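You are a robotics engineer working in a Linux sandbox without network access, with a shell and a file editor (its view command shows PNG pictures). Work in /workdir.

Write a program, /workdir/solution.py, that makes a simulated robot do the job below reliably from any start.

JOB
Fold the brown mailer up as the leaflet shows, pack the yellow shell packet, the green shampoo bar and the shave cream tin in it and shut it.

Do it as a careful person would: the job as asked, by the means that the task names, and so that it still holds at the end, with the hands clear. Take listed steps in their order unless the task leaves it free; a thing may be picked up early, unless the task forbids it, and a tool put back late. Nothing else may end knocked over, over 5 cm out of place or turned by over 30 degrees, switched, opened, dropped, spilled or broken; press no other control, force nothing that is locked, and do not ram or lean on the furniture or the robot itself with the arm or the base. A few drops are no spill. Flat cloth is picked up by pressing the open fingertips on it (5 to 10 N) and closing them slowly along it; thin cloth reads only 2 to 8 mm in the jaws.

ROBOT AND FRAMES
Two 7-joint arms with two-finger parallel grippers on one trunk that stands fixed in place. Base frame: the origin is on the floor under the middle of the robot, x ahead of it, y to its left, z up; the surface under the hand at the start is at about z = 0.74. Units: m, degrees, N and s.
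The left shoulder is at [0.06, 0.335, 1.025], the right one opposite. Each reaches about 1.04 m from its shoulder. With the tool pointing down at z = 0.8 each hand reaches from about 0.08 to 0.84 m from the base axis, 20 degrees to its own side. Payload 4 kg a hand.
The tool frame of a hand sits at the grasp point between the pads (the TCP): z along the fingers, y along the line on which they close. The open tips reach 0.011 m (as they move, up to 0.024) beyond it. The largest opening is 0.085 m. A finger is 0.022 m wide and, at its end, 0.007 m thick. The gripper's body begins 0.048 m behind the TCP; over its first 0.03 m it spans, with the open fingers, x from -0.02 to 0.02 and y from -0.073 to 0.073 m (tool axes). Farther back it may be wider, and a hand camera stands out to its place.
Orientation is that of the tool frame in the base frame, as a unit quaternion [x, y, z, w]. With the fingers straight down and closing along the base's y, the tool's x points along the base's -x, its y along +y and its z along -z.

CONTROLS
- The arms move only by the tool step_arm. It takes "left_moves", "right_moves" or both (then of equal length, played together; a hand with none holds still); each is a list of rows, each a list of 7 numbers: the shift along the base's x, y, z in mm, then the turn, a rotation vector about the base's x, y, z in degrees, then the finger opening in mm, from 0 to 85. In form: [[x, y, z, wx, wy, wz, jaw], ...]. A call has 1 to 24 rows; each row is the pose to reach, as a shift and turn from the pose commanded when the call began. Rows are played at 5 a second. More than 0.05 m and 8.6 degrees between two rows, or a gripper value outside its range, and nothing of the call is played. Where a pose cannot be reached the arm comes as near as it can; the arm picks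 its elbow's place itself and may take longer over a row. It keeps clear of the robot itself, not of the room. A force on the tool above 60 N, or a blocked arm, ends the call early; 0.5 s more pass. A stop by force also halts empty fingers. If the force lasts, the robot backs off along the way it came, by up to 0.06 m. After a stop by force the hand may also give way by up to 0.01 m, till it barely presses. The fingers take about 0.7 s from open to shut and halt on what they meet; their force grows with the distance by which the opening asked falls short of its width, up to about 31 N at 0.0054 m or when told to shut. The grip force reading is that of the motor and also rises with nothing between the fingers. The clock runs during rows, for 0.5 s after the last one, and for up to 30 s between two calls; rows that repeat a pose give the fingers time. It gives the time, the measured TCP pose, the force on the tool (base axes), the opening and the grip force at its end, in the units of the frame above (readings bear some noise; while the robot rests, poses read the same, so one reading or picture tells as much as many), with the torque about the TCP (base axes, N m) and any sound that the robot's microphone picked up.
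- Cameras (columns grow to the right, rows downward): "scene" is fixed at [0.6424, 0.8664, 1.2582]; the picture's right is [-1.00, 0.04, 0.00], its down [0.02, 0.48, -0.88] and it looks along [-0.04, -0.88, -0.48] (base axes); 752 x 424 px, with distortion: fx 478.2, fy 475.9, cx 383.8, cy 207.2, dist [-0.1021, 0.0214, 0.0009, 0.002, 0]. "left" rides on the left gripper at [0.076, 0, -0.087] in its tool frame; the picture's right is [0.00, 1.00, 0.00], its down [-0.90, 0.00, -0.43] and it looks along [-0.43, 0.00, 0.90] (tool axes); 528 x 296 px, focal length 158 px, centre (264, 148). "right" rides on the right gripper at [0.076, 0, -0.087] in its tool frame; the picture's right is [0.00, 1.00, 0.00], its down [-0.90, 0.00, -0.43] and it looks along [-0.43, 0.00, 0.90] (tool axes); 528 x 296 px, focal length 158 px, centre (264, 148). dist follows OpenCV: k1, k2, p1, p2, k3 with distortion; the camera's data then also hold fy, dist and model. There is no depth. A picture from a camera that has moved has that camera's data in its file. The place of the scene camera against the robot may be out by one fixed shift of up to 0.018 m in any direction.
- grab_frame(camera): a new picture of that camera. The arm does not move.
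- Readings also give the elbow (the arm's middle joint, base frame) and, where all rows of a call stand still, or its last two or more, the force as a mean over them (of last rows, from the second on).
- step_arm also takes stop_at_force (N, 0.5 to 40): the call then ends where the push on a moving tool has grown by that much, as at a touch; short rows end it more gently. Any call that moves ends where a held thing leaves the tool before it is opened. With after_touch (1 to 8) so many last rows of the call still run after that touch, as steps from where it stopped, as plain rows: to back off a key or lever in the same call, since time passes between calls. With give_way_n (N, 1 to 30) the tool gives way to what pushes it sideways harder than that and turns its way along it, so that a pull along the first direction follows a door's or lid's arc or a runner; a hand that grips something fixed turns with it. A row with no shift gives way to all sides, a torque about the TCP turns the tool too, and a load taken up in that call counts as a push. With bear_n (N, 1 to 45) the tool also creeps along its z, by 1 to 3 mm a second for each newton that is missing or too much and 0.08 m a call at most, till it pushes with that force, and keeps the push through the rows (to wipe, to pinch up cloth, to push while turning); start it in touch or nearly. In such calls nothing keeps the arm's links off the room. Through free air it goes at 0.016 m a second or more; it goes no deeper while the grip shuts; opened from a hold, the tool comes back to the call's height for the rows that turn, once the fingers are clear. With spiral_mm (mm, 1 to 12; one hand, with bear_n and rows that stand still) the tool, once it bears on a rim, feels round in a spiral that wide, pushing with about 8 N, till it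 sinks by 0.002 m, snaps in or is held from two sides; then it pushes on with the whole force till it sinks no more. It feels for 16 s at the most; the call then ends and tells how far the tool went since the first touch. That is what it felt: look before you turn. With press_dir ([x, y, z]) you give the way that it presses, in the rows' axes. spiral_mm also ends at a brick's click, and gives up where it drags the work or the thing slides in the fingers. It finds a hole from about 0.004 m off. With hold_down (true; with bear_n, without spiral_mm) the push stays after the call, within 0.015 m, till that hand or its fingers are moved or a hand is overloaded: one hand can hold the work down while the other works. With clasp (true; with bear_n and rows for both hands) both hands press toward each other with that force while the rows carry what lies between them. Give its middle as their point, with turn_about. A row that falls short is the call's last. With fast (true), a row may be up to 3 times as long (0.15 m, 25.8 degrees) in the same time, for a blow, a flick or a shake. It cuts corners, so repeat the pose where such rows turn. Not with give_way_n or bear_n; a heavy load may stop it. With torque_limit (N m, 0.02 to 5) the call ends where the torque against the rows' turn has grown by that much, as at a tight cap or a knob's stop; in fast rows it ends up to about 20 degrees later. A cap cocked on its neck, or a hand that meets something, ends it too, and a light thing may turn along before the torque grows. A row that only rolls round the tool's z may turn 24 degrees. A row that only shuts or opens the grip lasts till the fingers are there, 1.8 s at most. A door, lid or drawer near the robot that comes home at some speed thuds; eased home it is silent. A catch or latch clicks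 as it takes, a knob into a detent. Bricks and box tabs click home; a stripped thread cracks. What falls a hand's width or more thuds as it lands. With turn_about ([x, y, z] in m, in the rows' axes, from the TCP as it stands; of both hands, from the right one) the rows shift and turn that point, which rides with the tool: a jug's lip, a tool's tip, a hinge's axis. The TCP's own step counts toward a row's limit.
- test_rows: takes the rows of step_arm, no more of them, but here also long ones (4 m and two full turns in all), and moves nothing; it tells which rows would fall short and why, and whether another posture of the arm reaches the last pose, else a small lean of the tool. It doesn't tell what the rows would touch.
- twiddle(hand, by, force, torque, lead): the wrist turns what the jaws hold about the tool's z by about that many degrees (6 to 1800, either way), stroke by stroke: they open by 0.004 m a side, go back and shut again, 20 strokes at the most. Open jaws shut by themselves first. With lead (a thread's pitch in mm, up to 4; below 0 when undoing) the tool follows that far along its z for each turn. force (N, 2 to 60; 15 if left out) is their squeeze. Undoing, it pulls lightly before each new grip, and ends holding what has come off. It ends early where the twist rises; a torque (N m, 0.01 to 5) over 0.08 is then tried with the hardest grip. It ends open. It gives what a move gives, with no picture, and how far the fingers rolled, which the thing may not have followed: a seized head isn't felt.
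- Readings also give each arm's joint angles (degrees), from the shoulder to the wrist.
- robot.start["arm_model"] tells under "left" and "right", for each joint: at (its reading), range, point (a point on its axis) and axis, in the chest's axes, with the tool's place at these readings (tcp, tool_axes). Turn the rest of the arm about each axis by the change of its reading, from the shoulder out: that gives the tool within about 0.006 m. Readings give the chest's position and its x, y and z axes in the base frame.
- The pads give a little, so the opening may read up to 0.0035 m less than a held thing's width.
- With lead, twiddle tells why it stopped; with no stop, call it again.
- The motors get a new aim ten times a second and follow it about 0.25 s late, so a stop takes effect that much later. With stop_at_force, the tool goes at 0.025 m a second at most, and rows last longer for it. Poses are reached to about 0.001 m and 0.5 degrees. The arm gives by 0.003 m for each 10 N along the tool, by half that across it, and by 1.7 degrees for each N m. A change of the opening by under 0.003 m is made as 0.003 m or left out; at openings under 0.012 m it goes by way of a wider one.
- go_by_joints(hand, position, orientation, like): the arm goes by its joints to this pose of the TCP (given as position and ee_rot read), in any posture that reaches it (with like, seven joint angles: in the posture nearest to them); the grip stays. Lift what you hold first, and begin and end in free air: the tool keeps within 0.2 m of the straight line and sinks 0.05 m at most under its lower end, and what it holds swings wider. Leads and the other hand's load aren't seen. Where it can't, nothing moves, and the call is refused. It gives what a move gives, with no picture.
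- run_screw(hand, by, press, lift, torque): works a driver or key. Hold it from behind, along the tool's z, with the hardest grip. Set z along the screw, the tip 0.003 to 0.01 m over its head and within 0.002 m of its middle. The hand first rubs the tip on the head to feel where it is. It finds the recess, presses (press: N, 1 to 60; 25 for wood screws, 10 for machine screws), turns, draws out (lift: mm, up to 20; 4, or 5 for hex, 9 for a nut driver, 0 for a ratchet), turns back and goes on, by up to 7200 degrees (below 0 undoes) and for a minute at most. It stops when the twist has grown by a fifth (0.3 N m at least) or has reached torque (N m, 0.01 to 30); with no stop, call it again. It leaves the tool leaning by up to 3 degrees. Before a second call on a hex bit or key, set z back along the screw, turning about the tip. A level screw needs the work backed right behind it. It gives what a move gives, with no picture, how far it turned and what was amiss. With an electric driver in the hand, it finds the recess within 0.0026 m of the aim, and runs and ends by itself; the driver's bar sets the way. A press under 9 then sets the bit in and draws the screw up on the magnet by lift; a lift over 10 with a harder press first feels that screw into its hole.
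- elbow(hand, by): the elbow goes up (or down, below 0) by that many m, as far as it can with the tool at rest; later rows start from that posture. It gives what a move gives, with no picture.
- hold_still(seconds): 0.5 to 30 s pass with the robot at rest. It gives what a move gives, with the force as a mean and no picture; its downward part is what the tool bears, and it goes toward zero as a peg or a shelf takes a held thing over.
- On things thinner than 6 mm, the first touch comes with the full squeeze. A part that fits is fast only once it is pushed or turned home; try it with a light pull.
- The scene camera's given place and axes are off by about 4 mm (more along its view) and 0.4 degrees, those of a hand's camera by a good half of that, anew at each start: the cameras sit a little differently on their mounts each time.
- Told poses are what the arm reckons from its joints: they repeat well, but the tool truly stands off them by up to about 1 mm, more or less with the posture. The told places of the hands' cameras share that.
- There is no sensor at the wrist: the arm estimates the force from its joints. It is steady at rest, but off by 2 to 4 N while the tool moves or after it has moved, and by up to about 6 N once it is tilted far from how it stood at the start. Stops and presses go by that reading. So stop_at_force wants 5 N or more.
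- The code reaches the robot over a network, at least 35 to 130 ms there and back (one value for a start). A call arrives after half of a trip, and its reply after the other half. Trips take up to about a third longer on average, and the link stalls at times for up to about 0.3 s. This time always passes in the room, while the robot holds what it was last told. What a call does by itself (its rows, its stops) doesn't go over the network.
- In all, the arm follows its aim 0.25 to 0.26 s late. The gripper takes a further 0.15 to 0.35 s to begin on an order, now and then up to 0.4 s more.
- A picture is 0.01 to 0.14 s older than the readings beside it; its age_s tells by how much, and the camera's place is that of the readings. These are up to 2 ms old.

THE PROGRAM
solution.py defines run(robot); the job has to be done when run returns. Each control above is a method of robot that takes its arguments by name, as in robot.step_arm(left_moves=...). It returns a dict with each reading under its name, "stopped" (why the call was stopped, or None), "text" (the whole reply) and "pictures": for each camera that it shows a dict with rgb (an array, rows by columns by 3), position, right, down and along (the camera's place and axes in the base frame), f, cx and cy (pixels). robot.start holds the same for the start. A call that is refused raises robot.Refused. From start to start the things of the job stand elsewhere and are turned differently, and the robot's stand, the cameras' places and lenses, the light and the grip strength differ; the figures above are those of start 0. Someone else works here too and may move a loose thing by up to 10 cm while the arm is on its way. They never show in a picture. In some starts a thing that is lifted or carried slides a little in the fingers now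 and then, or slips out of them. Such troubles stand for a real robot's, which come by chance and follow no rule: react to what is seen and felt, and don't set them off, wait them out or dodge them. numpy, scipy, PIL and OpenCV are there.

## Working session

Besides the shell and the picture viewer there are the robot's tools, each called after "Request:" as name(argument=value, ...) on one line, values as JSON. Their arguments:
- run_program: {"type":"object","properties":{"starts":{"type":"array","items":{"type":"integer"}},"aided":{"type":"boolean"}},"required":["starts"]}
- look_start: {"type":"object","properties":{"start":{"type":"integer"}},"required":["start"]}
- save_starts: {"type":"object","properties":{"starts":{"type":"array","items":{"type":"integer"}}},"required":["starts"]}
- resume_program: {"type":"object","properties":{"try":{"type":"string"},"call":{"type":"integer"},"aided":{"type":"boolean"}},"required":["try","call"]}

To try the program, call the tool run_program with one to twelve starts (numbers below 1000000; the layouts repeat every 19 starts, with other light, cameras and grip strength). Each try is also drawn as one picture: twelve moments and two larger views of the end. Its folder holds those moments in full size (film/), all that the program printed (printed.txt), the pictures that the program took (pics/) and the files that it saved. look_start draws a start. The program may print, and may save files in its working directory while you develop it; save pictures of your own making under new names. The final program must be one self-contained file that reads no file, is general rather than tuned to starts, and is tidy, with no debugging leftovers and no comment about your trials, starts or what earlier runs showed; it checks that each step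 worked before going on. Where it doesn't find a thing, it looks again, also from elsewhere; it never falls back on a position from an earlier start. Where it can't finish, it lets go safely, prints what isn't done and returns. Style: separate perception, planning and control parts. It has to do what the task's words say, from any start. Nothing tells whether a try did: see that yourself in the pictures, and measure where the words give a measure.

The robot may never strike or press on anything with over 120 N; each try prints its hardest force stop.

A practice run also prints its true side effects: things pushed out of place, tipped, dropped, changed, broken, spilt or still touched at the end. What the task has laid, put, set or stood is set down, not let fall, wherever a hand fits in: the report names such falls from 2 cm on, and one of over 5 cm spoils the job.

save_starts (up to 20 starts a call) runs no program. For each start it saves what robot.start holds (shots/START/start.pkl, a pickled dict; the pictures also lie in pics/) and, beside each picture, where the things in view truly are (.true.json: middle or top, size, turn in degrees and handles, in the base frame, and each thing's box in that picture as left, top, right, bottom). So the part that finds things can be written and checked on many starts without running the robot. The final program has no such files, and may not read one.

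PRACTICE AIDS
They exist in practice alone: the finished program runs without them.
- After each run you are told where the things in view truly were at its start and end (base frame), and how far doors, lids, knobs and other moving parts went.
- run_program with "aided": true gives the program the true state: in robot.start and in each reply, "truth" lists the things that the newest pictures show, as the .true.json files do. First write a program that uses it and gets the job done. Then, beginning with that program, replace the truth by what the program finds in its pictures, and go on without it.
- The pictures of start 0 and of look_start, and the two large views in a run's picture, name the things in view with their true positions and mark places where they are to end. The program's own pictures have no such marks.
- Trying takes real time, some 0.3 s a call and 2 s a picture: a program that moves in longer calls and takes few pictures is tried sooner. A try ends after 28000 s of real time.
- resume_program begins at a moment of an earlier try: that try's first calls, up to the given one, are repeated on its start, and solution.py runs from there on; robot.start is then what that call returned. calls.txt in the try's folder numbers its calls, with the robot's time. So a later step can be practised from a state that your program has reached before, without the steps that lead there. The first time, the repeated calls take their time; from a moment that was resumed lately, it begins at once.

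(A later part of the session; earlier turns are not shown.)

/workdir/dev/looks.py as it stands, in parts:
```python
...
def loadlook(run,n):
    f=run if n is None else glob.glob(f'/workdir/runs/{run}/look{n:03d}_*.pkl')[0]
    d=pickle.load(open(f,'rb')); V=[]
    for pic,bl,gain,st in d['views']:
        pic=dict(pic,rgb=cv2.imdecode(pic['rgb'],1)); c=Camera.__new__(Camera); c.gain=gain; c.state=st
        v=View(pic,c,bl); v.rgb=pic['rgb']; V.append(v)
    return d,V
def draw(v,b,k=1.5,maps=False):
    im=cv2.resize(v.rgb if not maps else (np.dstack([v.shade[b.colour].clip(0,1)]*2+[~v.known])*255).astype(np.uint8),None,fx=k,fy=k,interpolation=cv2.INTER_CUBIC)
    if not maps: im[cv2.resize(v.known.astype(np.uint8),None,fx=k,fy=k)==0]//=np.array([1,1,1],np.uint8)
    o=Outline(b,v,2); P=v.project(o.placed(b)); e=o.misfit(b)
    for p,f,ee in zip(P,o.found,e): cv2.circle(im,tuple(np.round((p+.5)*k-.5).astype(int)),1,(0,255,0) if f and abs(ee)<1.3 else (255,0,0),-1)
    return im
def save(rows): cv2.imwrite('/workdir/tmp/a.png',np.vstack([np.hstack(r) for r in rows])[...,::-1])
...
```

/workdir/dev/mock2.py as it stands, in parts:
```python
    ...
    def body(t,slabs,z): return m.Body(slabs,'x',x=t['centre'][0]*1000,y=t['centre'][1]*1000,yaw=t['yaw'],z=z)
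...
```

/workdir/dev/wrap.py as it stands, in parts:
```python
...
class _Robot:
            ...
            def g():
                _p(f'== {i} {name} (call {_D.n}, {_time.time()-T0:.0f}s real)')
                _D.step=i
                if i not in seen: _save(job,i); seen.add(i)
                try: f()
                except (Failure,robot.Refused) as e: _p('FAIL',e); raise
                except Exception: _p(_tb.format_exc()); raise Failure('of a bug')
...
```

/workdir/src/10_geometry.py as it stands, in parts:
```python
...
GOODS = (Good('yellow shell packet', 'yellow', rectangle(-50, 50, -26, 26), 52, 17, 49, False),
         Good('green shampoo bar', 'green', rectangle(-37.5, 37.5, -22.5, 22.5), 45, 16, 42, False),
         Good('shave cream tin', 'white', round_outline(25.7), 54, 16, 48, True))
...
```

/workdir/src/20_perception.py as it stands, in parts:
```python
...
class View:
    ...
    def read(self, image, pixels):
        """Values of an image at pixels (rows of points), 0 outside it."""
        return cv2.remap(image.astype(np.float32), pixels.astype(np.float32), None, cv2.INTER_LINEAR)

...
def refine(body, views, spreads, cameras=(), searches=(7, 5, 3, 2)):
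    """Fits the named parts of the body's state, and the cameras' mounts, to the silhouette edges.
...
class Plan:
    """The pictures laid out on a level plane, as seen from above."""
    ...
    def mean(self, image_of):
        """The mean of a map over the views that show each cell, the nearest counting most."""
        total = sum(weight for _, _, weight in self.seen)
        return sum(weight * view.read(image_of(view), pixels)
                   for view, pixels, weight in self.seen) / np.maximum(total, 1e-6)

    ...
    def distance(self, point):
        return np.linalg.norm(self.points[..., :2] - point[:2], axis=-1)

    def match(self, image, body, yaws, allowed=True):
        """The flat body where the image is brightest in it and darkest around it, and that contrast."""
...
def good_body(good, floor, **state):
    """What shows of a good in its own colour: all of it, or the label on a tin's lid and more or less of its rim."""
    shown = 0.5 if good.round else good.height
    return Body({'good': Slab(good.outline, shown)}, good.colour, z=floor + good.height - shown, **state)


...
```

```bash
cd /workdir; cat src/10_geometry.py; cat dev/drop.py; cat tmp/t8.py; echo ------; cat tmp/t9.py
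```

```text
"""Fold the brown mailer, pack the three goods in it and shut it.

Lengths are in mm and angles in degrees. The mailer's own frame has its origin on the table under
the middle of the floor panel, x toward the right side wall, y toward the lid and z up.

Parts: geometry and models, perception, planning, control, and the job that ties them together.
"""
from collections import namedtuple
from contextlib import suppress
from functools import partial
from itertools import accumulate
import re

import cv2
import numpy as np
from scipy.spatial.transform import Rotation

# ======================================================================================
# Geometry and models
# ======================================================================================

X, Y, Z = np.eye(3)
TABLE = 740.0
SIDE = {-1: 'left', 1: 'right'}
END = {-1: 'front', 1: 'back'}


def vec(*values):
    return np.array(values, float)


def unit(v):
    return np.asarray(v, float) / np.linalg.norm(v)


def cos_sin(angle):
    return np.cos(np.radians(angle)), np.sin(np.radians(angle))


def heading(azimuth):
    return vec(*cos_sin(azimuth), 0)


def azimuth_of(v):
    return np.degrees(np.arctan2(v[1], v[0]))


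def wrap(angle, period=360.0):
    return (angle + period / 2) % period - period / 2


def rot(axis, angle):
    x, y, z = unit(axis)
    c, s = cos_sin(angle)
    k = np.array([[0, -z, y], [z, 0, -x], [-y, x, 0]])
    return np.eye(3) + s * k + (1 - c) * k @ k


def turn_between(start, end):
    """Rotation vector in degrees that takes the axes start to the axes end."""
    return Rotation.from_matrix(end @ start.T).as_rotvec(degrees=True)


def turned(rotation_vector):
    return Rotation.from_rotvec(rotation_vector, degrees=True).as_matrix()


def rectangle(x0, x1, y0, y1):
    return [(x0, y0), (x1, y0), (x1, y1), (x0, y1)]


def round_outline(radius, corners=20):
    return [radius * vec(*cos_sin(a)) for a in np.arange(corners) * 360 / corners]


def rim_points(outline, spacing):
    """Points along a counter-clockwise outline, and the outline's direction at each."""
    points, directions = [], []
    for a, b in zip(outline, np.roll(outline, -1, 0)):
        count = max(1, round(np.linalg.norm(b - a) / spacing))
        points += [a + (b - a) * (i + 0.5) / count for i in range(count)]
        directions += [unit(b - a)] * count
    return np.array(points), np.array(directions)


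class Slab:
    """A flat piece of some thickness, which may hang on a hinge of its parent piece."""

    def __init__(self, outline, thickness, parent=None, hinge=(0, 0), axis=X):
        outline = np.array(outline, float)
        if cv2.contourArea(outline.astype(np.float32), True) < 0:
            outline = outline[::-1]
        self.outline, self.thickness = outline, thickness
        self.parent, self.hinge, self.axis = parent, vec(*hinge, thickness / 2), axis
        heights = (0, thickness)
        self.corners = np.array([(x, y, z) for z in heights for x, y in outline])
        points, directions = rim_points(outline, 5.0)
        self.samples = np.array([(x, y, z) for z in heights for x, y in points])
        self.along = np.array([(x, y, 0) for _ in heights for x, y in directions])
        self.outward = np.cross(self.along, Z)


class Body:
    """Hinged slabs at some place.

    Its state holds x, y, z, yaw, each hinge's angle, its apparent size and the level of its colour.
    """

    def __init__(self, slabs, colour, **state):
        self.slabs, self.colour = slabs, colour
        self.state = dict.fromkeys(['x', 'y', 'yaw', *slabs], 0.0)
        self.state.update({'z': TABLE, 'size': 1.0, 'level': 1.0, **state})

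    @property
    def origin(self):
        return vec(self.state['x'], self.state['y'], self.state['z'])

    @property
    def axes(self):
        return rot(Z, self.state['yaw'])

    def copy(self, changes=()):
        return Body(self.slabs, self.colour, **{**self.state, **dict(changes)})

    def to_base(self, points):
        return np.asarray(points, float) @ self.axes.T + self.origin

    def to_own(self, points):
        return (np.asarray(points, float) - self.origin) @ self.axes

    def frames(self):
        """Each slab's axes and origin in the base frame."""
        frames = {None: (self.axes * self.state['size'], self.origin)}
        for name, slab in self.slabs.items():
            axes, origin = frames[slab.parent]
            if self.state[name]:
                fold = rot(slab.axis, self.state[name])
                axes, origin = axes @ fold, origin + axes @ (slab.hinge - fold @ slab.hinge)
            frames[name] = (axes, origin)
        return frames

    def corners(self):
        frames = self.frames()
        return [slab.corners @ frames[name][0].T + frames[name][1] for name, slab in self.slabs.items()]

    def edge_points(self):
        frames = self.frames()
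        return np.vstack([slab.samples @ frames[name][0].T + frames[name][1] for name, slab in self.slabs.items()])


CARD = 3.0
FLOOR_X, FLOOR_Y = 98.3, 59.0
WALL = 71.0
EAR_X = 95.0
STRIP = 7.0
CHAIN_END = 245.5
LID, LID_X = 114.6, 87.0
TUCK_X = 83.0


def mailer_panels():
    """The die-cut blank, with the hinge of each panel."""
    def mirrored(points, sx, sy=1):
        return [(sx * x, sy * y) for x, y in points]

    def symmetric(points):
        return points + mirrored(points, -1)[::-1]

    top, roll, lid_end = FLOOR_Y + WALL, FLOOR_X + WALL, FLOOR_Y + WALL + LID
    front = symmetric([(EAR_X, -FLOOR_Y), (EAR_X, -top), (10, -top), (7, 7 - top), (2, 10 - top)])
    tuck = symmetric([(TUCK_X, lid_end), (TUCK_X, 290), (77, 304), (64, 309)])
    ear = [(EAR_X, 61.5), (146, 61.5), (150, 65), (150, 112), (125, 126), (EAR_X, 127.5)]
    inner = [(roll + STRIP, -55.5), (CHAIN_END, -53), (CHAIN_END, -43), (248, -41), (248, -21), (CHAIN_END, -19)]
    inner += mirrored(inner, 1, -1)[::-1]
    wing = [(LID_X, 131), (100, 134), (120, 145), (135, 160), (150, 180), (150, 216), (LID_X, 238)]
    panels = {
        'floor': Slab(rectangle(-FLOOR_X, FLOOR_X, -FLOOR_Y, FLOOR_Y), CARD),
        'front': Slab(front, CARD, 'floor', (0, -FLOOR_Y), -X),
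        'back': Slab(rectangle(-EAR_X, EAR_X, FLOOR_Y, top), CARD, 'floor', (0, FLOOR_Y), X),
        'lid': Slab(rectangle(-LID_X, LID_X, top, lid_end), CARD, 'back', (0, top), X),
        'tuck': Slab(tuck, CARD, 'lid', (0, lid_end), X)}
    for sx, side in SIDE.items():
        def hung(outline, parent, x, sy=1):
            return Slab(mirrored(outline, sx, sy), CARD, parent, (sx * x, 0), -sx * Y)
        for sy, end in END.items():
            panels[f'{side} {end} ear'] = hung(ear, end, EAR_X, sy)
        panels[f'{side} wall'] = hung(rectangle(FLOOR_X, roll, -60, 60), 'floor', FLOOR_X)
        panels[f'{side} strip'] = hung(rectangle(roll, roll + STRIP, -56, 56), f'{side} wall', roll)
        panels[f'{side} inner wall'] = hung(inner, f'{side} strip', roll + STRIP)
        panels[f'{side} wing'] = hung(wing, 'lid', LID_X)
    return panels


# grip is the opening asked of the jaws: the tin bears a firmer hold than the packet and the bar.
Good = namedtuple('Good', 'name colour outline width height grip round')
GOODS = (Good('yellow shell packet', 'yellow', rectangle(-50, 50, -26, 26), 52, 17, 49, False),
         Good('green shampoo bar', 'green', rectangle(-37.5, 37.5, -22.5, 22.5), 45, 16, 42, False),
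         Good('shave cream tin', 'white', round_outline(25.7), 54, 16, 48, True))
BOARD = Slab(rectangle(-70, 70, -125, 125), 8.0)

PAD_HALF, PAD, FINGER = 11.0, 7.0, 14.5


def tip_beyond_tcp(jaw):
    """How far the fingertips stand beyond the TCP; they swing on 57.5 mm links."""
    return np.sqrt(57.5 ** 2 - (jaw / 2 - 5.7) ** 2) - 33.0


def hand_balls(jaw):
    """Balls (x, y, z, radius) in the tool's frame that cover a hand. The first four are its fingertips."""
    tips = [(0, y * (jaw / 2 + 6), tip_beyond_tcp(jaw) - z, 15) for y in (-1, 1) for z in (8, 26)]
    knuckles = [(0, y * (jaw / 2 + 12), -45, 27) for y in (-1, 1)]
    cameras, wrist = [(82, 0, -103, 28), (50, 0, -155, 55)], [(0, 0, z, 55) for z in range(-100, -360, -50)]
    return np.array(tips + knuckles + cameras + wrist)


# fault injection: open the jaws when the carried good passes own x below a threshold
_D.DROPS={'yellow':[135,60],'green':[112,75],'white':[120,55]}
_D.good=None
_pick=Job.pick
def _dpick(s,good,body):
    _D.good=good; return _pick(s,good,body)
Job.pick=_dpick
_play=Hands.play
def _dplay(s,rows,options):
    L=_D.good and _D.DROPS.get(_D.good.colour)
    if s.carrying and L and 'right' in rows:
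        m=_D.job.mailer; R=rows['right']; xs=[m.to_own(t.position)[0] for t in R]
        if min(xs)<L[0]:
            i=next(i for i,x in enumerate(xs) if x<L[0]); x=L.pop(0)
            t=R[i]; t=t._replace(position=t.position+m.axes[:,0]*(x-xs[i]))
            _play(s,{'right':R[:i]+[t]*3},options); s.carrying=False
            _play(s,{'right':[t._replace(jaw=t.jaw+12)]*4},options); s.wait(1.5)
            _p('DROP',_D.good.colour,x); s.picture('right'); _where()
            _D.free+=1
            raise Failure('dropped on purpose')
    return _play(s,rows,options)
Hands.play=_dplay
_D.free=0
def _where():
    m=_D.job.mailer
    _p('   goods',*[f"{g.colour}{m.to_own(np.array(_D.things[g.name]['centre'])*1000).round()} t{_D.things[g.name]['tilt']} y{wrap(_D.things[g.name]['yaw']-m.state['yaw']-90,180):.0f}" for g in GOODS if g.name in _D.things])
_fi=find_inside
def find_inside(*a):
    t=_fi(*a); _p('   inside',t); _where(); return t
_fbs=find_beside
def find_beside(*a):
    t=_fbs(*a); _p('   beside',t); _where(); return t
import sys; sys.argv=['x']
exec(open('/workdir/dev/looks.py').read().split("if __name__")[0])
rows=[]
for n in (8,11,12):
    d,V=loadlook('048_start22',n); g=GOODS[0]; floor,near,radius=d['args'][0]
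    for floor in (748,740):
        plan=Plan(V,floor+g.height); image=plan.mean(lambda v:v.shade[g.colour])
        c,b=plan.match(image,good_body(g,floor),range(-90,90,6),plan.distance(near)<radius)
        b.state['level']=min(1.2*image[plan.distance(b.origin)<18].mean(),1)
        f=refine(b,V,{'x':10,'y':10,'z':.01,'yaw':10},searches=(5,3,2))
        print(n,floor,round(c,2),b.origin,b.state['level'],f.agreement,f.count,d['things'][g.name]['centre'])
    rows.append([draw(V[0],f.body,1.2),draw(V[0],f.body,1.2,True)])
save(rows[:2])
------
import sys; sys.argv=['x']
exec(open('/workdir/dev/looks.py').read().split("if __name__")[0])
from multiprocessing import Pool
_r=refine; last={}
def refine(*a,**k):
    f=_r(*a,**k); last['f']=f; return f
def one(fn):
    d,V=loadlook(fn,None); g=[g for g in GOODS if g.name==d['good']][0]; last.clear()
    b=find_good(g,V,*d['args'][0],**d['args'][1]); t=d['things'].get(g.name)
    if not t: return None
    e=b and np.r_[(np.array(t['centre'])*1000-b.origin)[:2],0 if g.round else wrap(t['yaw']-b.state['yaw'],180)]
    return fn[14:-9],g.colour,e,last and round(last['f'].agreement,2),b and round(b.state['size'],2)
with Pool(8) as P: R=[r for r in P.map(one,sorted(glob.glob('/workdir/runs/04[5678]_start*/look*good.pkl'))) if r]
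for c in ('yellow','green','white'):
    E=np.array([r[2] for r in R if r[1]==c and r[2] is not None]); A=[r[3] for r in R if r[1]==c and r[2] is not None]
    print(c,len(E),np.percentile(np.abs(E),[50,95,100],axis=0).T.tolist(),np.percentile(A,[0,5,50]).round(2).tolist())
for r in R:
    if (r[2] is None and r[3]) or (r[2] is not None and (r[3]<.7 or np.abs(r[2]).max()>3)): print(*r)
```

```bash
cd /workdir; grep -n DROP runs/049_start22/log.txt; n=$(grep -n DROP runs/049_start22/log.txt | tail -1 | cut -d: -f1); tail -n +$n runs/049_start22/log.txt | cut -c1-220 | head -70; ls runs/049_start22 | grep good | tail -30
```

```text
20:DROP yellow 135
72:DROP yellow 60
151:DROP green 112
204:DROP green 75
313:DROP white 120
DROP white 120
 goods yellow[-10. 7. 11.] t0 y-0 green[40. -4. 11.] t0 y-0 white[242. -59. 8.] t180 y17
#609 1117s r:[120 -23 113] F[0 -2 0] w60 [0.9 0.4 -0.1] 
FAIL dropped on purpose
#610 1119s l:[-237 -31 130] F[1 -1 0] w85 [0.9 0.4 -0.1] 
#611 1120s l:[-237 -32 200] F[-2 -1 -2] w85 [0.9 0.4 -0.1] 
#612 1121s l:[-238 5 230] F[-2 1 0] w85 [0.9 0.4 -0.1] 
#613 1123s r:[120 -23 112] F[0 -3 0] w70 [0.9 0.4 -0.1] 
#614 1124s r:[120 -23 183] F[-1 0 0] w70 [0.9 0.4 -0.1] 
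#615 1125s r:[119 16 212] F[0 -3 1] w70 [0.9 0.4 -0.1] 
#616 1127s l:[-240 -30 129] F[-1 0 0] w85 [0.9 0.4 -0.1] 
#617 1128s l:[-240 -30 130] F[-1 1 0] w85 [0.9 0.4 -0.1] 
#618 1130s r:[241 -30 130] F[-1 -1 0] w85 [0.9 0.4 -0.1] 
#619 1136s r:[240 -30 130] F[-1 -3 -1] w85 [0.9 0.4 -0.1] 
#620 1139s l:[-240 -40 170] F[-1 -1 -1] w85 r:[240 -39 170] F[-1 -3 0] w85 [0.9 0.4 -0.1] 
 L56 ag0.95 n430 err [-1.8 0.6 0.1]
== 12 pack the shave cream tin (call 622, 529s real)
#623 1141s l:[-240 -30 130] F[-3 0 0] w85 [-1.8 0.6 0.1] 
#624 1145s l:[-240 -30 130] F[-1 0 1] w85 [-1.8 0.6 0.1] 
#625 1147s r:[240 -30 130] F[-4 -2 1] w85 [-1.8 0.6 0.1] 
#627 1153s r:[239 -31 130] F[0 -3 1] w85 [-1.8 0.6 0.1] 
#628 1156s r:[567 10 170] F[0 -3 1] w85 [-1.8 0.6 0.1] 
 L57 white None None 180
#630 1159s r:[566 10 170] F[-1 -3 0] w85 [-1.8 0.6 0.1] 
 L58 white None None 180
#632 1162s r:[378 -10 171] F[0 -3 0] w85 [-1.8 0.6 0.1] 
 L59 white [400.9 -13.1 763.5] [-0.9 1.1 -8. 15.2] 180
 L60 white [399.5 -11.1 755.5] [0.5 -0.9 0. 14.8] 180
#634 1164s r:[239 -59 103] F[-2 -1 0] w85 [-1.8 0.6 0.1] 
 L61 white None None 180
FAIL the shave cream tin has gone from its place
#636 1166s l:[-240 -30 130] F[-1 0 0] w85 [-1.8 0.6 0.1] 
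#637 1167s l:[-240 -30 201] F[-1 0 -1] w85 [-1.8 0.6 0.1] 
#638 1168s l:[-241 4 231] F[-1 -1 -1] w85 [-1.8 0.6 0.1] 
#639 1170s r:[239 -59 103] F[-1 -1 0] w85 [-1.8 0.6 0.1] 
#640 1171s r:[239 -59 174] F[-2 -1 -1] w85 [-1.8 0.6 0.1] 
#641 1172s r:[237 -19 203] F[-1 -1 0] w85 [-1.8 0.6 0.1] 
#642 1174s l:[-240 -30 130] F[0 1 0] w85 [-1.8 0.6 0.1] 
#643 1175s l:[-240 -30 130] F[1 0 0] w85 [-1.8 0.6 0.1] 
#644 1177s r:[240 -30 130] F[-4 -2 0] w85 [-1.8 0.6 0.1] 
#645 1180s r:[240 -30 130] F[0 -1 0] w85 [-1.8 0.6 0.1] 
#646 1184s l:[-240 -39 170] F[1 1 0] w85 r:[240 -40 170] F[1 -2 0] w85 [-1.8 0.6 0.1] 
 L62 ag0.88 n370 err [-2.2 0.7 0.1]
== 12 pack the shave cream tin (call 648, 564s real)
#649 1186s l:[-240 -30 130] F[0 0 -3] w85 [-2.2 0.7 0.1] 
#650 1189s l:[-240 -30 130] F[0 0 -1] w85 [-2.2 0.7 0.1] 
#651 1191s r:[240 -30 130] F[-1 -2 0] w85 [-2.2 0.7 0.1] 
#653 1198s r:[239 -30 130] F[1 -2 1] w85 [-2.2 0.7 0.1] 
#654 1200s r:[567 10 170] F[-1 -2 0] w85 [-2.2 0.7 0.1] 
 L63 white None None 180
#656 1203s r:[565 9 169] F[-1 -2 0] w85 [-2.2 0.7 0.1] 
 L64 white None None 180
#658 1206s r:[378 -10 170] F[0 0 0] w85 [-2.2 0.7 0.1] 
 L65 white [401. -13.3 763.5] [-1. 1.3 -8. 16.] 180
 L66 white [399.6 -11.3 755.5] [0.4 -0.7 0. 13.5] 180
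#660 1209s r:[239 -59 103] F[-1 -2 0] w85 [-2.2 0.7 0.1] 
 L67 white None None 180
FAIL the shave cream tin has gone from its place
#662 1210s l:[-240 -30 130] F[-1 -1 0] w85 [-2.2 0.7 0.1] 
#663 1212s l:[-240 -30 200] F[-2 1 -1] w85 [-2.2 0.7 0.1] 
#664 1213s l:[-241 5 231] F[-1 -1 -1] w85 [-2.2 0.7 0.1] 
#665 1214s r:[239 -59 103] F[-1 -2 0] w85 [-2.2 0.7 0.1] 
#666 1216s r:[239 -58 173] F[0 -2 0] w85 [-2.2 0.7 0.1] 
#667 1217s r:[238 -18 203] F[-1 -4 1] w85 [-2.2 0.7 0.1] 
#668 1218s l:[-240 -30 130] F[-1 0 0] w85 [-2.2 0.7 0.1] 
#669 1220s l:[-240 -30 130] F[-1 0 0] w85 [-2.2 0.7 0.1] 
#670 1221s r:[240 -30 130] F[0 -2 1] w85 [-2.2 0.7 0.1] 
#671 1225s r:[239 -30 130] F[0 -3 1] w85 [-2.2 0.7 0.1] 
#672 1228s l:[-239 -41 171] F[0 0 0] w85 r:[241 -40 170] F[0 -2 2] w85 [-2.2 0.7 0.1] 
 L68 ag0.94 n411 err [-2. 0.6 0.]
look036_good.pkl
look037_good.pkl
look038_good.pkl
look039_good.pkl
look040_good.pkl
look043_good.pkl
look044_good.pkl
look045_good.pkl
look046_good.pkl
look047_good.pkl
look050_good.pkl
look051_good.pkl
look052_good.pkl
look053_good.pkl
look054_good.pkl
look057_good.pkl
look058_good.pkl
look059_good.pkl
look060_good.pkl
look061_good.pkl
look063_good.pkl
look064_good.pkl
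look065_good.pkl
look066_good.pkl
look067_good.pkl
look069_good.pkl
look070_good.pkl
look071_good.pkl
look072_good.pkl
look073_good.pkl
```

```bash
cd /workdir; cat dev/looks.py | head -60; cat > tmp/t10.py <<'E'
import sys; sys.argv=['x']
exec(open('/workdir/dev/looks.py').read().split("if __name__")[0])
rows=[]
for n in (59,61):
    d,V=loadlook('049_start22',n); g=GOODS[2]; floor,near,radius=d['args'][0]
    for floor in (748,740):
        plan=Plan(V,floor+g.height); image=plan.mean(lambda v:v.shade[g.colour])
        c,b=plan.match(image,good_body(g,floor),[0],plan.distance(near)<radius)
        b.state['level']=min(1.2*image[plan.distance(b.origin)<18].mean(),1)
        f=refine(b,V,{'x':10,'y':10,'size':.04,'yaw':10},searches=(5,3,2))
        print(n,floor,round(c,2),b.origin,b.state['level'],f.agreement,f.count,f.body.state['size'],d['things'][g.name]['centre'])
    rows.append([draw(V[0],f.body,1.2),draw(V[0],f.body,1.2,True)])
save(rows[:2])
E
python3 tmp/t10.py
```

```text
import pickle,glob,sys,numpy as np
exec(''.join(open(f).read() for f in sorted(glob.glob('/workdir/src/*.py'))))
np.set_printoptions(precision=1,suppress=True,linewidth=220)
def loadlook(run,n):
    f=run if n is None else glob.glob(f'/workdir/runs/{run}/look{n:03d}_*.pkl')[0]
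    d=pickle.load(open(f,'rb')); V=[]
    for pic,bl,gain,st in d['views']:
        pic=dict(pic,rgb=cv2.imdecode(pic['rgb'],1)); c=Camera.__new__(Camera); c.gain=gain; c.state=st
        v=View(pic,c,bl); v.rgb=pic['rgb']; V.append(v)
    return d,V
def draw(v,b,k=1.5,maps=False):
    im=cv2.resize(v.rgb if not maps else (np.dstack([v.shade[b.colour].clip(0,1)]*2+[~v.known])*255).astype(np.uint8),None,fx=k,fy=k,interpolation=cv2.INTER_CUBIC)
    if not maps: im[cv2.resize(v.known.astype(np.uint8),None,fx=k,fy=k)==0]//=np.array([1,1,1],np.uint8)
    o=Outline(b,v,2); P=v.project(o.placed(b)); e=o.misfit(b)
    for p,f,ee in zip(P,o.found,e): cv2.circle(im,tuple(np.round((p+.5)*k-.5).astype(int)),1,(0,255,0) if f and abs(ee)<1.3 else (255,0,0),-1)
    return im
def save(rows): cv2.imwrite('/workdir/tmp/a.png',np.vstack([np.hstack(r) for r in rows])[...,::-1])
if __name__=='__main__':
    rows=[]
    for a in sys.argv[1:]:
        if a[0]=='-': continue
        run,n=a.split(':'); d,V=loadlook(run,int(n)); b=Body(mailer_panels(),'card',**d['result'])
        rows.append([draw(v,b,1.3) for v in V])
        if '-m' in sys.argv: rows.append([draw(v,b,1.3,True) for v in V])
    save(rows)
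59 748 0.42 [400.  -11.  763.5] 0.8427969479779583 1.0 58 1.0116833158923997 [0.4, -0.012, 0.748]
59 740 0.46 [400.  -11.  755.5] 0.8438007510036504 1.0 58 1.0414983461062997 [0.4, -0.012, 0.748]
61 748 0.13 [352.  -44.  763.5] 0.5308126451772287 0.0 0 1.0 [0.4, -0.012, 0.748]
61 740 0.12 [346.  -44.  755.5] 0.5309045981923374 0.0 0 1.0 [0.4, -0.012, 0.748]
```

View /workdir/tmp/a.png

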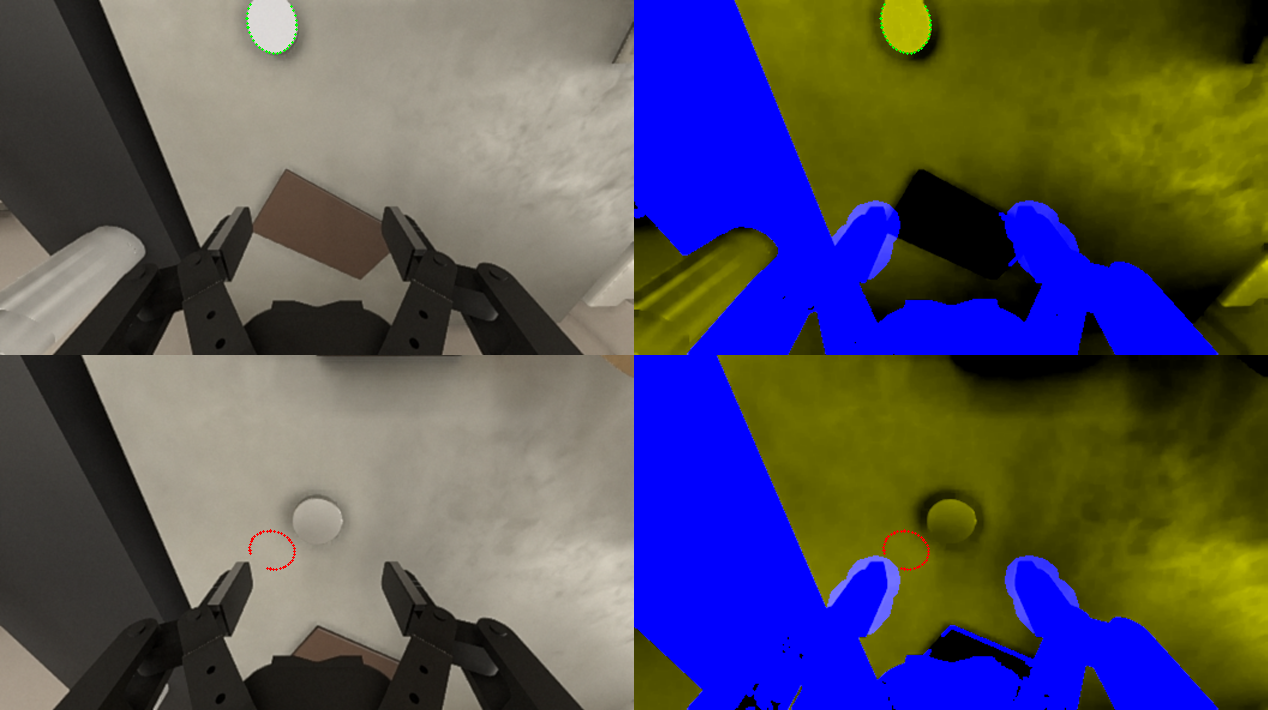

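```bash
cd /workdir; cat dev/build.py; echo -----; cat dev/wrap.py; ls runs/049_start22 | grep -v look | head -30
```

```text
"""build.py final | build.py [stop=N] [resume=RUN:STEP] [extra=file]"""
import sys,glob,base64,zlib,pickle
A=dict(a.split('=') if '=' in a else (a,1) for a in sys.argv[1:])
s=''.join(open(f).read() for f in sorted(glob.glob('/workdir/src/*.py')))
if 'final' not in A:
    s+=open('/workdir/dev/wrap.py').read()
    if 'stop' in A: s+=f"_D.STOP={A['stop']}\n"
    if 'resume' in A:
        r,st=A['resume'].split(':'); d=glob.glob(f'/workdir/runs/{r}*')[0]; b=open(f'{d}/state{int(st):02d}.pkl','rb').read()
        s+=f"_D.RESUME={base64.b64encode(zlib.compress(b))!r}\n"; print('resume',d.split('/')[-1],'call',pickle.loads(b)['call'])
    if 'k' in A: s+=f"_D.K={A['k']}\n"
    if 'extra' in A: s+=open(A['extra']).read()
open('/workdir/solution.py','w').write(s)
-----


# ---------------- DEV WRAPPER (practice only) ----------------
import pickle as _pk, base64 as _b64, traceback as _tb, time as _time, zlib as _zl
np.set_printoptions(precision=1, suppress=True, linewidth=250)
_SH={'back wall':'back','front wall':'front','left outer wall':'left wall','right outer wall':'right wall','left wall top':'left strip','right wall top':'right strip','left lid wing':'left wing','right lid wing':'right wing','tuck flap':'tuck'}
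_AB={'front':'F','back':'B','lid':'LID','tuck':'T'}
for _s in ('left','right'):
    for _k,_v in (('wall','O'),('strip','T'),('inner wall','I'),('wing','W'),('front ear','FE'),('back ear','BE')): _AB[f'{_s} {_k}']=_s[0].upper()+_v
_CEN={'front':((0,-94.5),None),'back':((0,94.5),None),'lid':((0,187.3),'back'),'left wall':((-133.8,0),None),'right wall':((133.8,0),None),'left strip':((-172.7,0),'left wall'),'right strip':((172.7,0),'right wall')}
class _D:
    step=0; n=0; ang={}; things={}; job=None; looks=0; fresh={}; shown={}; MOCK=False; K=0; RESUME=None; STOP=99
def _truth(r):
    t=r.get('truth')
    if not t: return
    if isinstance(t,dict): t=t['things']
    _D.things.update({x['name']:x for x in t}); _D.last={x['name']:x for x in t}
    for x in t:
        if 'now' in x: k=x['name'][13:]; _D.ang[_SH.get(k,k)]=x['now']
def _tpose():
    m=_D.things.get('brown mailer')
    if not m: return None
    A=[[0,0]]; B=[m['centre'][:2]]
    for k,x in _D.last.items():
        c=_SH.get(k[13:],k[13:])
        if c in _CEN and all(abs(_D.ang.get(p,0))<1.5 for p in (c,_CEN[c][1])): A.append(_CEN[c][0]); B.append(x['centre'][:2])
    A=np.array(A,float); B=np.array(B)*1000
    if len(A)<3: return vec(B[0,0],B[0,1],m['yaw'])
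    a=(A-A.mean(0))@[1,1j]; b=(B-B.mean(0))@[1,1j]; y=np.angle((b*a.conj()).sum()); o=B.mean(0)@[1,1j]-(A.mean(0)@[1,1j])*np.exp(1j*y)
    return vec(o.real,o.imag,np.degrees(y))
def _p(*a):
    t=re.sub(' +',' ',' '.join(map(str,a))).replace('[ ','[').replace(' ]',']')
    if _D.MOCK: print(t)
    else:
        with open('log.txt','a') as f: f.write(t+'\n')
def _err(b):
    t=_tpose()
    if t is None or b is None: return ''
    return np.r_[b.to_own(vec(t[0],t[1],740))[:2],wrap(t[2]-b.state['yaw'])]
class _Robot:
    def __init__(s,r): s.r=r; s.start=r.start; s.Refused=r.Refused; _truth(r.start)
    def __getattr__(s,name):
        def f(**k):
            r=getattr(s.r,name)(**k); _D.n+=1; _truth(r)
            if name!='grab_frame' and not _D.MOCK:
                with open('joints.txt','a') as jf: jf.write(repr((_D.n,_D.step,name,k.get('hand'),r['left_joint angles'],r['right_joint angles'],r.get('left_elbow'),r.get('right_elbow')))+'\n')
            if name=='elbow': _p(f'#{_D.n} elbow',k['hand'])
            odd=[l for l in r.get('text','').split('\n') if l and not l.startswith(('time_s','left_','right_','chest','left joints','right joints')) and 'changed by as much' not in l and 'hardest press' not in l and not l.startswith('stops so far')]
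            if odd and 'would meet' in odd[0]: _p('   joints',r['left_joint angles'],r['right_joint angles'])
            if odd and name not in('grab_frame','elbow'): _p(f'#{_D.n} !',' | '.join(odd)[:(60 if 'left the tool' in odd[0] else 220)])
            return r
        return f
def _jn(s,h):
    q=s.joints(h); o=''.join(f' j{i+1}={q[i]:.0f}' for i,lo,hi in ((1,-115,115),(3,15,136),(4,-160,160),(5,15,108),(6,-158,158)) if not lo<q[i]<hi)
    e=s.reading.get('right_elbow',[0,0])[1]
    return o+(f' ey{e*1000:.0f}' if h=='right' and e<-.38 else '')
_move=Hands.move
def _lmove(s,frame,paths,*a,**k):
    try: return _move(s,frame,paths,*a,**k)
    finally:
        if not _D.MOCK or _D.MOCK>1:
            fr=_D.job.mailer or frame
            ch=' '.join(f'{_AB[n]}{v:.0f}' for n,v in _D.ang.items() if abs(v-_D.shown.get(n,0))>=1.5); _D.shown.update({n:v for n,v in _D.ang.items() if abs(v-_D.shown.get(n,0))>=1.5})
            _p(f'#{_D.n} {s.reading["time_s"]:.0f}s',*[f'{h[0]}:{s.tip(fr,h).round().astype(int)} F{(fr.axes.T@s.force(h)).round().astype(int)} w{s.width(h):.0f}' +_jn(s,h) for h in paths],_err(_D.job.mailer),ch)
Hands.move=_lmove
_vinit=View.__init__
def _lview(s,picture,camera,blockers=()):
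    _vinit(s,picture,camera,blockers); s.raw=(picture,list(blockers))
View.__init__=_lview
def _dump(kind,views,**k):
    _D.looks+=1
    if _D.MOCK: return
    V=[({**v.raw[0],'rgb':cv2.imencode('.png',v.raw[0]['rgb'])[1]},v.raw[1],v.camera.gain,dict(v.camera.state)) for v in views]
    _pk.dump(dict(kind=kind,views=V,truth=_tpose(),ang=dict(_D.ang),things=dict(_D.things),call=_D.n,**k),open(f'look{_D.looks:03d}_{kind}.pkl','wb'))
_track=track_mailer
def track_mailer(mailer,views,expected,*a,**k):
    t0=_time.time(); f=_track(mailer,views,expected,*a,**k); _dump('track',views,state=dict(mailer.state),expected=tuple(expected),result=dict(f.body.state))
    _p(f' L{_D.looks} ag{f.agreement:.2f} n{f.count} err',_err(f.body),*[f'{_AB[n]}{f.body.state[n]:.0f}/{_D.ang.get(n,"?")}' for n in _AB if n in expected or abs(f.body.state[n]-_D.ang.get(n,f.body.state[n]))>8])
    return f
_fg=find_good
def find_good(good,views,*a,**k):
    b=_fg(good,views,*a,**k); _dump('good',views,good=good.name,args=(a,k)); t=_D.things.get(good.name)
    _p(f' L{_D.looks}',good.colour,b and b.origin,b and t and np.r_[np.array(t['centre'])*1000-b.origin-Z*(b.slabs['good'].thickness-good.height/2),wrap(t['yaw']-b.state['yaw'],180)],t and t['tilt'])
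    return b
_sf=Job.slide_in_fingers
def _lsf(s,good,body):
    v=_sf(s,good,body); t=_D.things.get(good.name)
    if not _D.MOCK: _p(f' slide {v:.1f}',t and (np.array(t['centre'])*1000-BASE.to_base(s.hands.tip(BASE,'right')))@s.hands.aim['right'].axes,t and t['tilt'])
    return v
Job.slide_in_fingers=_lsf
_fb=find_blank
def find_blank(views):
    b=_fb(views); _dump('blank',views); _p(f' L{_D.looks} blank',b and vec(*(b.state[k] for k in PLACE)),'err',_err(b)); return b
def _save(job,i):
    h=job.hands
    S=dict(step=i,call=_D.n,cams={k:(c.gain,c.state) for k,c in job.cameras.items()},aim={k:tuple(v) for k,v in h.aim.items()},ang=_D.ang,
           model=_D.model,bodies={k:getattr(job,k) and getattr(job,k).state for k in ('mailer','board')},edge=job.table_edge,packed=[g.name for g in job.packed],holds={h:[tuple(p) for p in r] for h,r in job.holds.items()})
    if not _D.MOCK: _pk.dump(S,open(f'state{i:02d}.pkl','wb'))
_run=run
def run(robot):
    robot=_Robot(robot); S=_D.RESUME and _pk.loads(_zl.decompress(_b64.b64decode(_D.RESUME)))
    if S:
        robot.start=dict(robot.start,arm_model=S['model']); _D.n=S['call']; _D.ang.update({**S['ang'],**_D.ang})
        robot.start['pictures']={h:robot.r.grab_frame(camera=h)['pictures'][h] for h in ('left','right')}; _D.n+=2
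    _D.model=robot.start['arm_model']; steps=Job.steps
    if S: S['step']+=_D.K
    seen=set()
    def logged(job):
        _D.job=job
        if S:
            for k,(g,st) in S['cams'].items(): job.cameras[k].gain=g; job.cameras[k].state.update(st)
            job.hands.aim={k:Tool(*v) for k,v in S['aim'].items()}; job.table_edge=S['edge']; job.packed=[g for g in GOODS if g.name in S['packed']]
            job.holds={h:[Pose(*p) for p in r] for h,r in S['holds'].items()}
            job.mailer=Body(mailer_panels(),'card',**S['bodies']['mailer']); job.board=Body({'board':BOARD},'board',**S['bodies']['board'])
        def one(i,name,f):
            def g():
                _p(f'== {i} {name} (call {_D.n}, {_time.time()-T0:.0f}s real)')
                _D.step=i
                if i not in seen: _save(job,i); seen.add(i)
                try: f()
                except (Failure,robot.Refused) as e: _p('FAIL',e); raise
                except Exception: _p(_tb.format_exc()); raise Failure('of a bug')
            return name,g
        return [one(i,n,f) for i,(n,f) in enumerate(steps(job)) if (S['step'] if S else 0)<=i<_D.STOP]
    Job.steps=logged; T0=_time.time()
    try: _run(robot)
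    finally: Job.steps=steps
    _p('END',f'{_time.time()-T0:.0f}s real',_tpose(),*[f'{_AB[n]}{v:.0f}' for n,v in _D.ang.items()])
calls.txt
film
film.png
joints.txt
log.txt
pics
printed.txt
solution.py
state10.pkl
state11.pkl
state12.pkl
```

```bash
cd /workdir; cat src/40_control.py
```

```text
# ======================================================================================
# Control
# ======================================================================================

class Failure(Exception):
    """A step did not work."""


class OutOfReach(Failure):
    """An arm has fallen well short of a pose."""


Tool = namedtuple('Tool', 'position axes jaw')
MAST = vec(-30, 0)


def between(start, end, speed, turn):
    """How many rows lie between two tool poses."""
    length = max(np.linalg.norm(end.position - start.position) / speed,
                 np.linalg.norm(turn_between(start.axes, end.axes)) / turn)
    return max(1, int(np.ceil(length - 1e-6)))


def blend(start, end, count):
    rotation = turn_between(start.axes, end.axes)
    return [Tool(start.position + t * (end.position - start.position), turned(t * rotation) @ start.axes,
                 start.jaw + t * (end.jaw - start.jaw)) for t in np.arange(1, count + 1) / count]


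class Arm:
    """One arm's kinematics, to foresee where its elbow goes and to know what it hides."""

    def __init__(self, model, chest, side):
        self.side = side
        self.zero, self.range = np.array(model['at']), np.array(model['range'])
        self.points, self.tcp = (1000 * (np.array(model[key]) + chest) for key in ('point', 'tcp'))
        self.joint_axes = np.array([unit(axis) for axis in model['axis']])
        self.tool = Rotation.from_matrix(np.array(model['tool_axes']).T).as_matrix()

    def forward(self, joints):
        """The TCP, the tool's axes, a point on each joint and the Jacobian (lengths in 0.3 m)."""
        axes, origin, points, directions = np.eye(3), np.zeros(3), [], []
        for point, axis, angle in zip(self.points, self.joint_axes, joints - self.zero):
            points.append(axes @ point + origin)
            directions.append(axes @ axis)
            step = rot(axis, angle)
            axes, origin = axes @ step, origin + axes @ (point - step @ point)
        tcp, points, directions = axes @ self.tcp + origin, np.array(points), np.array(directions)
        return tcp, axes @ self.tool, points, np.hstack([np.cross(directions, tcp - points) / 300, directions]).T

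    def follow(self, joints, position, axes):
        """The joints after the shortest way to a tool pose."""
        for _ in range(8):
            tcp, tool, _, jacobian = self.forward(joints)
            error = np.r_[np.degrees((position - tcp) / 300), turn_between(tool, axes)]
            if np.linalg.norm(error) < 0.05:
                break
            step = jacobian.T @ np.linalg.solve(jacobian @ jacobian.T + 1e-4 * np.eye(6), error)
            joints = np.clip(joints + step * min(1, 12 / np.abs(step).max()), *self.range.T)
        return joints

    def raised(self, joints):
        """The joints with the elbow at its highest and the tool where it is."""
        position, axes = self.forward(joints)[:2]
        for _ in range(40):
            _, _, points, jacobian = self.forward(joints)
            idle = np.linalg.svd(jacobian)[2][-1]
            drift = idle[:3] @ np.cross(jacobian[3:, :3].T, points[3] - points[:3])
            if abs(drift[2]) < max(0.1 * np.linalg.norm(drift), 1):
                break
            joints = self.follow(joints + idle * np.sign(drift[2]) * 5, position, axes)
        return joints

    def strain(self, joints):
        """Grows as a joint nears its limit, the wrist straightens, or the elbow sinks or swings out or in."""
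        shoulder, elbow, wrist = self.forward(joints)[2][[1, 3, 5]]
        out = -self.side * elbow[1] - max(abs(shoulder[1]), -self.side * wrist[1])
        inward = self.side * unit(np.cross(Z, wrist - shoulder)) @ (elbow - shoulder)
        margin = np.minimum(joints - self.range[:, 0], self.range[:, 1] - joints)
        excess = [(out - 20) / 25 if self.side > 0 else (out - 135) / 50, min(inward - 155, 215 - abs(elbow[1])) / 50,
                  (175 - np.linalg.norm(elbow[:2] - MAST)) / 50, (TABLE + 220 - elbow[2]) / 50,
                  (22 - abs(joints[5])) / 12, *(1 - margin / 15)]
        return np.maximum(excess, 0).sum()

    def trail(self, joints, tools):
        """The joints at the start and after each tool pose."""
        return list(accumulate(tools, lambda last, tool: self.follow(last, tool.position, tool.axes), initial=joints))

    def when_to_raise(self, joints, tools):
        """After how many of the tool poses raising the elbow eases the way most; after all if it gains nothing."""
        def cost(trail):
            return sum(max(self.strain(joints) - 0.2, 0) ** 2 for joints in trail[1:])
        trail = self.trail(joints, tools)
        costs = {len(tools): 0.7 * cost(trail) - 0.1}
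        if costs[len(tools)] > 0:
            for index in range(0, len(tools), 2):
                costs[index] = cost(trail[:index + 1]) + cost(self.trail(self.raised(trail[index]), tools[index:]))
                if max(map(self.strain, trail[index + 1:index + 3])) > max(self.strain(joints), 0.4):
                    break
        return min(costs, key=costs.get)


class Hands:
    """Moves the two hands along poses given in some body's frame, and keeps the last readings."""

    ROWS = 24

    def __init__(self, robot):
        self.robot, self.reading = robot, robot.start
        chest = np.array(robot.start['chest position'])
        self.arms = {hand: Arm(robot.start['arm_model'][hand], chest, sx) for sx, hand in SIDE.items()}
        self.aim = {hand: self.measured(hand, min(self.width(hand), 85)) for hand in self.arms}
        self.clicks = 0
        self.carrying = False

    def call(self, name, **arguments):
        self.reading = getattr(self.robot, name)(**arguments)
        self.clicks += sum(heard.count('click') for heard in re.findall(r'heard:.*', self.reading['text']))

    def measured(self, hand, jaw):
        return Tool(1000 * np.array(self.reading[f'{hand}_position']),
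                    Rotation.from_quat(self.reading[f'{hand}_ee_rot']).as_matrix(), jaw)

    def width(self, hand):
        return 1000 * self.reading[f'{hand}_gripper_width']

    def holds_something(self, hand):
        return self.width(hand) > self.aim[hand].jaw + 1

    def force(self, hand):
        return np.array(self.reading[f'{hand}_wrist_force'])

    def joints(self, hand):
        return np.array(self.reading[f'{hand}_joint angles'], float)

    def pose(self, frame, hand):
        """The pose last asked of a hand."""
        position, axes, jaw = self.aim[hand]
        return Pose(frame.to_own(position + axes[:, 2] * tip_beyond_tcp(jaw)), frame.axes.T @ axes, jaw)

    def tip(self, frame, hand):
        """Where the fingertips are."""
        position, axes, width = self.measured(hand, self.width(hand))
        return frame.to_own(position + axes[:, 2] * tip_beyond_tcp(width))

    def picture(self, hand):
        return self.robot.grab_frame(camera=hand)['pictures'][hand]

    def blockers(self, hand):
        """Balls (centre, radius) that cover what of the robot may show in a hand's camera."""
        balls = []
        for name, arm in self.arms.items():
            position, axes, jaw = self.measured(name, self.width(name))
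            parts = hand_balls(jaw)[:4 if name == hand else None]
            balls += [(position + axes @ part[:3], part[3]) for part in parts]
            if name != hand:
                elbow, _, wrist = arm.forward(self.joints(name))[2][3:6]
                balls += [(point, 60) for point in np.linspace(elbow, wrist, 7)]
        return balls

    @staticmethod
    def tool(frame, pose):
        axes = frame.axes @ pose.axes
        return Tool(frame.to_base(pose.point) - axes @ (pose.offset + Z * tip_beyond_tcp(pose.jaw)), axes, pose.jaw)

    def move(self, frame, paths, speed=40, turn=8, **options):
        """Takes the hands through their lists of poses in step. Tells whether a touch ended it."""
        rows, last = {hand: [] for hand in paths}, dict(self.aim)
        for index in range(max(map(len, paths.values()))):
            goals = {hand: self.tool(frame, poses[min(index, len(poses) - 1)]) for hand, poses in paths.items()}
            count = max(between(last[hand], goal, speed, turn) for hand, goal in goals.items())
            for hand, goal in goals.items():
                rows[hand] += blend(last[hand], goal, count)
            last = goals
        return self.play(rows, options)

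    def travel(self, frame, paths, speed=40):
        """A move that ends at rest in free air, where the aim is brought in line with the readings."""
        length = max(map(len, paths.values())) + 2
        self.move(frame, {hand: poses + poses[-1:] * (length - len(poses)) for hand, poses in paths.items()}, speed)
        for hand in paths:
            self.aim[hand] = self.measured(hand, self.aim[hand].jaw)

    def play(self, rows, options):
        """Sends rows in calls of the length allowed, and goes on where a flap's slip stopped one."""
        stalls = 0
        while any(rows.values()):
            count = min(self.ROWS, *map(len, rows.values()))
            if not options:
                count = self.mind_elbows(rows, count)
            moves = {f'{hand}_moves': [self.row(hand, tool) for tool in tools[:count]] for hand, tools in rows.items()}
            self.call('step_arm', **moves, **options)
            stop, short = self.reading['stopped'], 'out of reach' in self.reading['text']
            slipped = bool(stop) and 'left the tool' in stop
            if stop:
                row = re.search(r'row (\d+)', self.reading['text'])
                count = int(np.clip(int(row.group(1)) - 2 * slipped, 0, count)) if row else 0
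            for hand, tools in rows.items():
                wanted = self.aim[hand] = tools[count - 1] if count else self.aim[hand]
                if stop or short or 'bear_n' in options:
                    position, axes, jaw = self.measured(hand, wanted.jaw)
                    give = (axes.T @ self.force(hand)) * (0.15, 0.15, 0.3) * ('bear_n' in options)
                    self.aim[hand] = Tool(position - axes @ give, axes, jaw)
                if short and not stop and between(self.aim[hand], wanted, 25, 8) > 1:
                    raise OutOfReach('a pose is out of reach')
            if self.carrying and 'right' in rows and not self.holds_something('right'):
                raise Failure('what was carried has left the fingers')
            if stop and not slipped and 'stop_at_force' in options:
                return True
            stalls += bool(stop)
            if stop and (not slipped or stalls > 6):
                raise Failure(f'the arm was stopped ({stop})')
            rows = {hand: tools[count:] for hand, tools in rows.items()}
            if any(rows.values()):
                gap = max(between(self.aim[hand], tools[0], 45, 8.3) for hand, tools in rows.items())
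                rows = {hand: blend(self.aim[hand], tools[0], gap) + tools[1:] for hand, tools in rows.items()}
        return False

    def row(self, hand, tool):
        aim = self.aim[hand]
        return np.r_[tool.position - aim.position, turn_between(aim.axes, tool.axes), np.clip(tool.jaw, 0, 85)].tolist()

    def mind_elbows(self, rows, count):
        """How many rows can be played before an elbow has to go up; one that has to now is raised."""
        for hand in rows:
            safe = self.arms[hand].when_to_raise(self.joints(hand), rows[hand][:count])
            if safe == 0:
                self.call('elbow', hand=hand, by=0.4)
                safe = self.arms[hand].when_to_raise(self.joints(hand), rows[hand][:count]) or count
            count = safe
        return count

    def wrist_flipped(self, hand):
        return self.joints(hand)[5] < 0

    def take_posture(self, frame, hand, pose):
        tool = self.tool(frame, pose._replace(jaw=self.aim[hand].jaw))
        self.call('go_by_joints', hand=hand, position=(tool.position / 1000).tolist(),
                  orientation=Rotation.from_matrix(tool.axes).as_quat().tolist(), like=ARM_POSTURE)
        self.aim[hand] = tool

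    def bear(self, frame, hand, force, rows, direction=-Z, **options):
        """Pushes with a force for so many rows."""
        self.move(frame, {hand: [self.pose(frame, hand)] * rows}, bear_n=force,
                  press_dir=(frame.axes @ unit(direction)).tolist(), **options)

    def touch_down(self, frame, hand, depth):
        return self.move(frame, {hand: [shifted(self.pose(frame, hand), 0, 0, -depth)]}, stop_at_force=6)

    def hold_down(self, frame, hand, force):
        """Presses on what lies under the fingertips and stays so, without pushing it sideways."""
        unloaded = self.force(hand)
        if not self.touch_down(frame, hand, 30):
            raise Failure('there is nothing under the fingertips')
        self.bear(frame, hand, force, 3, hold_down=True)
        ease = (frame.axes.T @ (self.force(hand) - unloaded)) * (0.6, 0.8, 0)
        poses = [shifted(self.pose(frame, hand), *(share * ease)) for share in (0.5, 1, 1, 1)]
        self.move(frame, {hand: poses}, bear_n=force, press_dir=[0, 0, -1], hold_down=True)

    def wait(self, seconds):
        self.call('hold_still', seconds=seconds)
```

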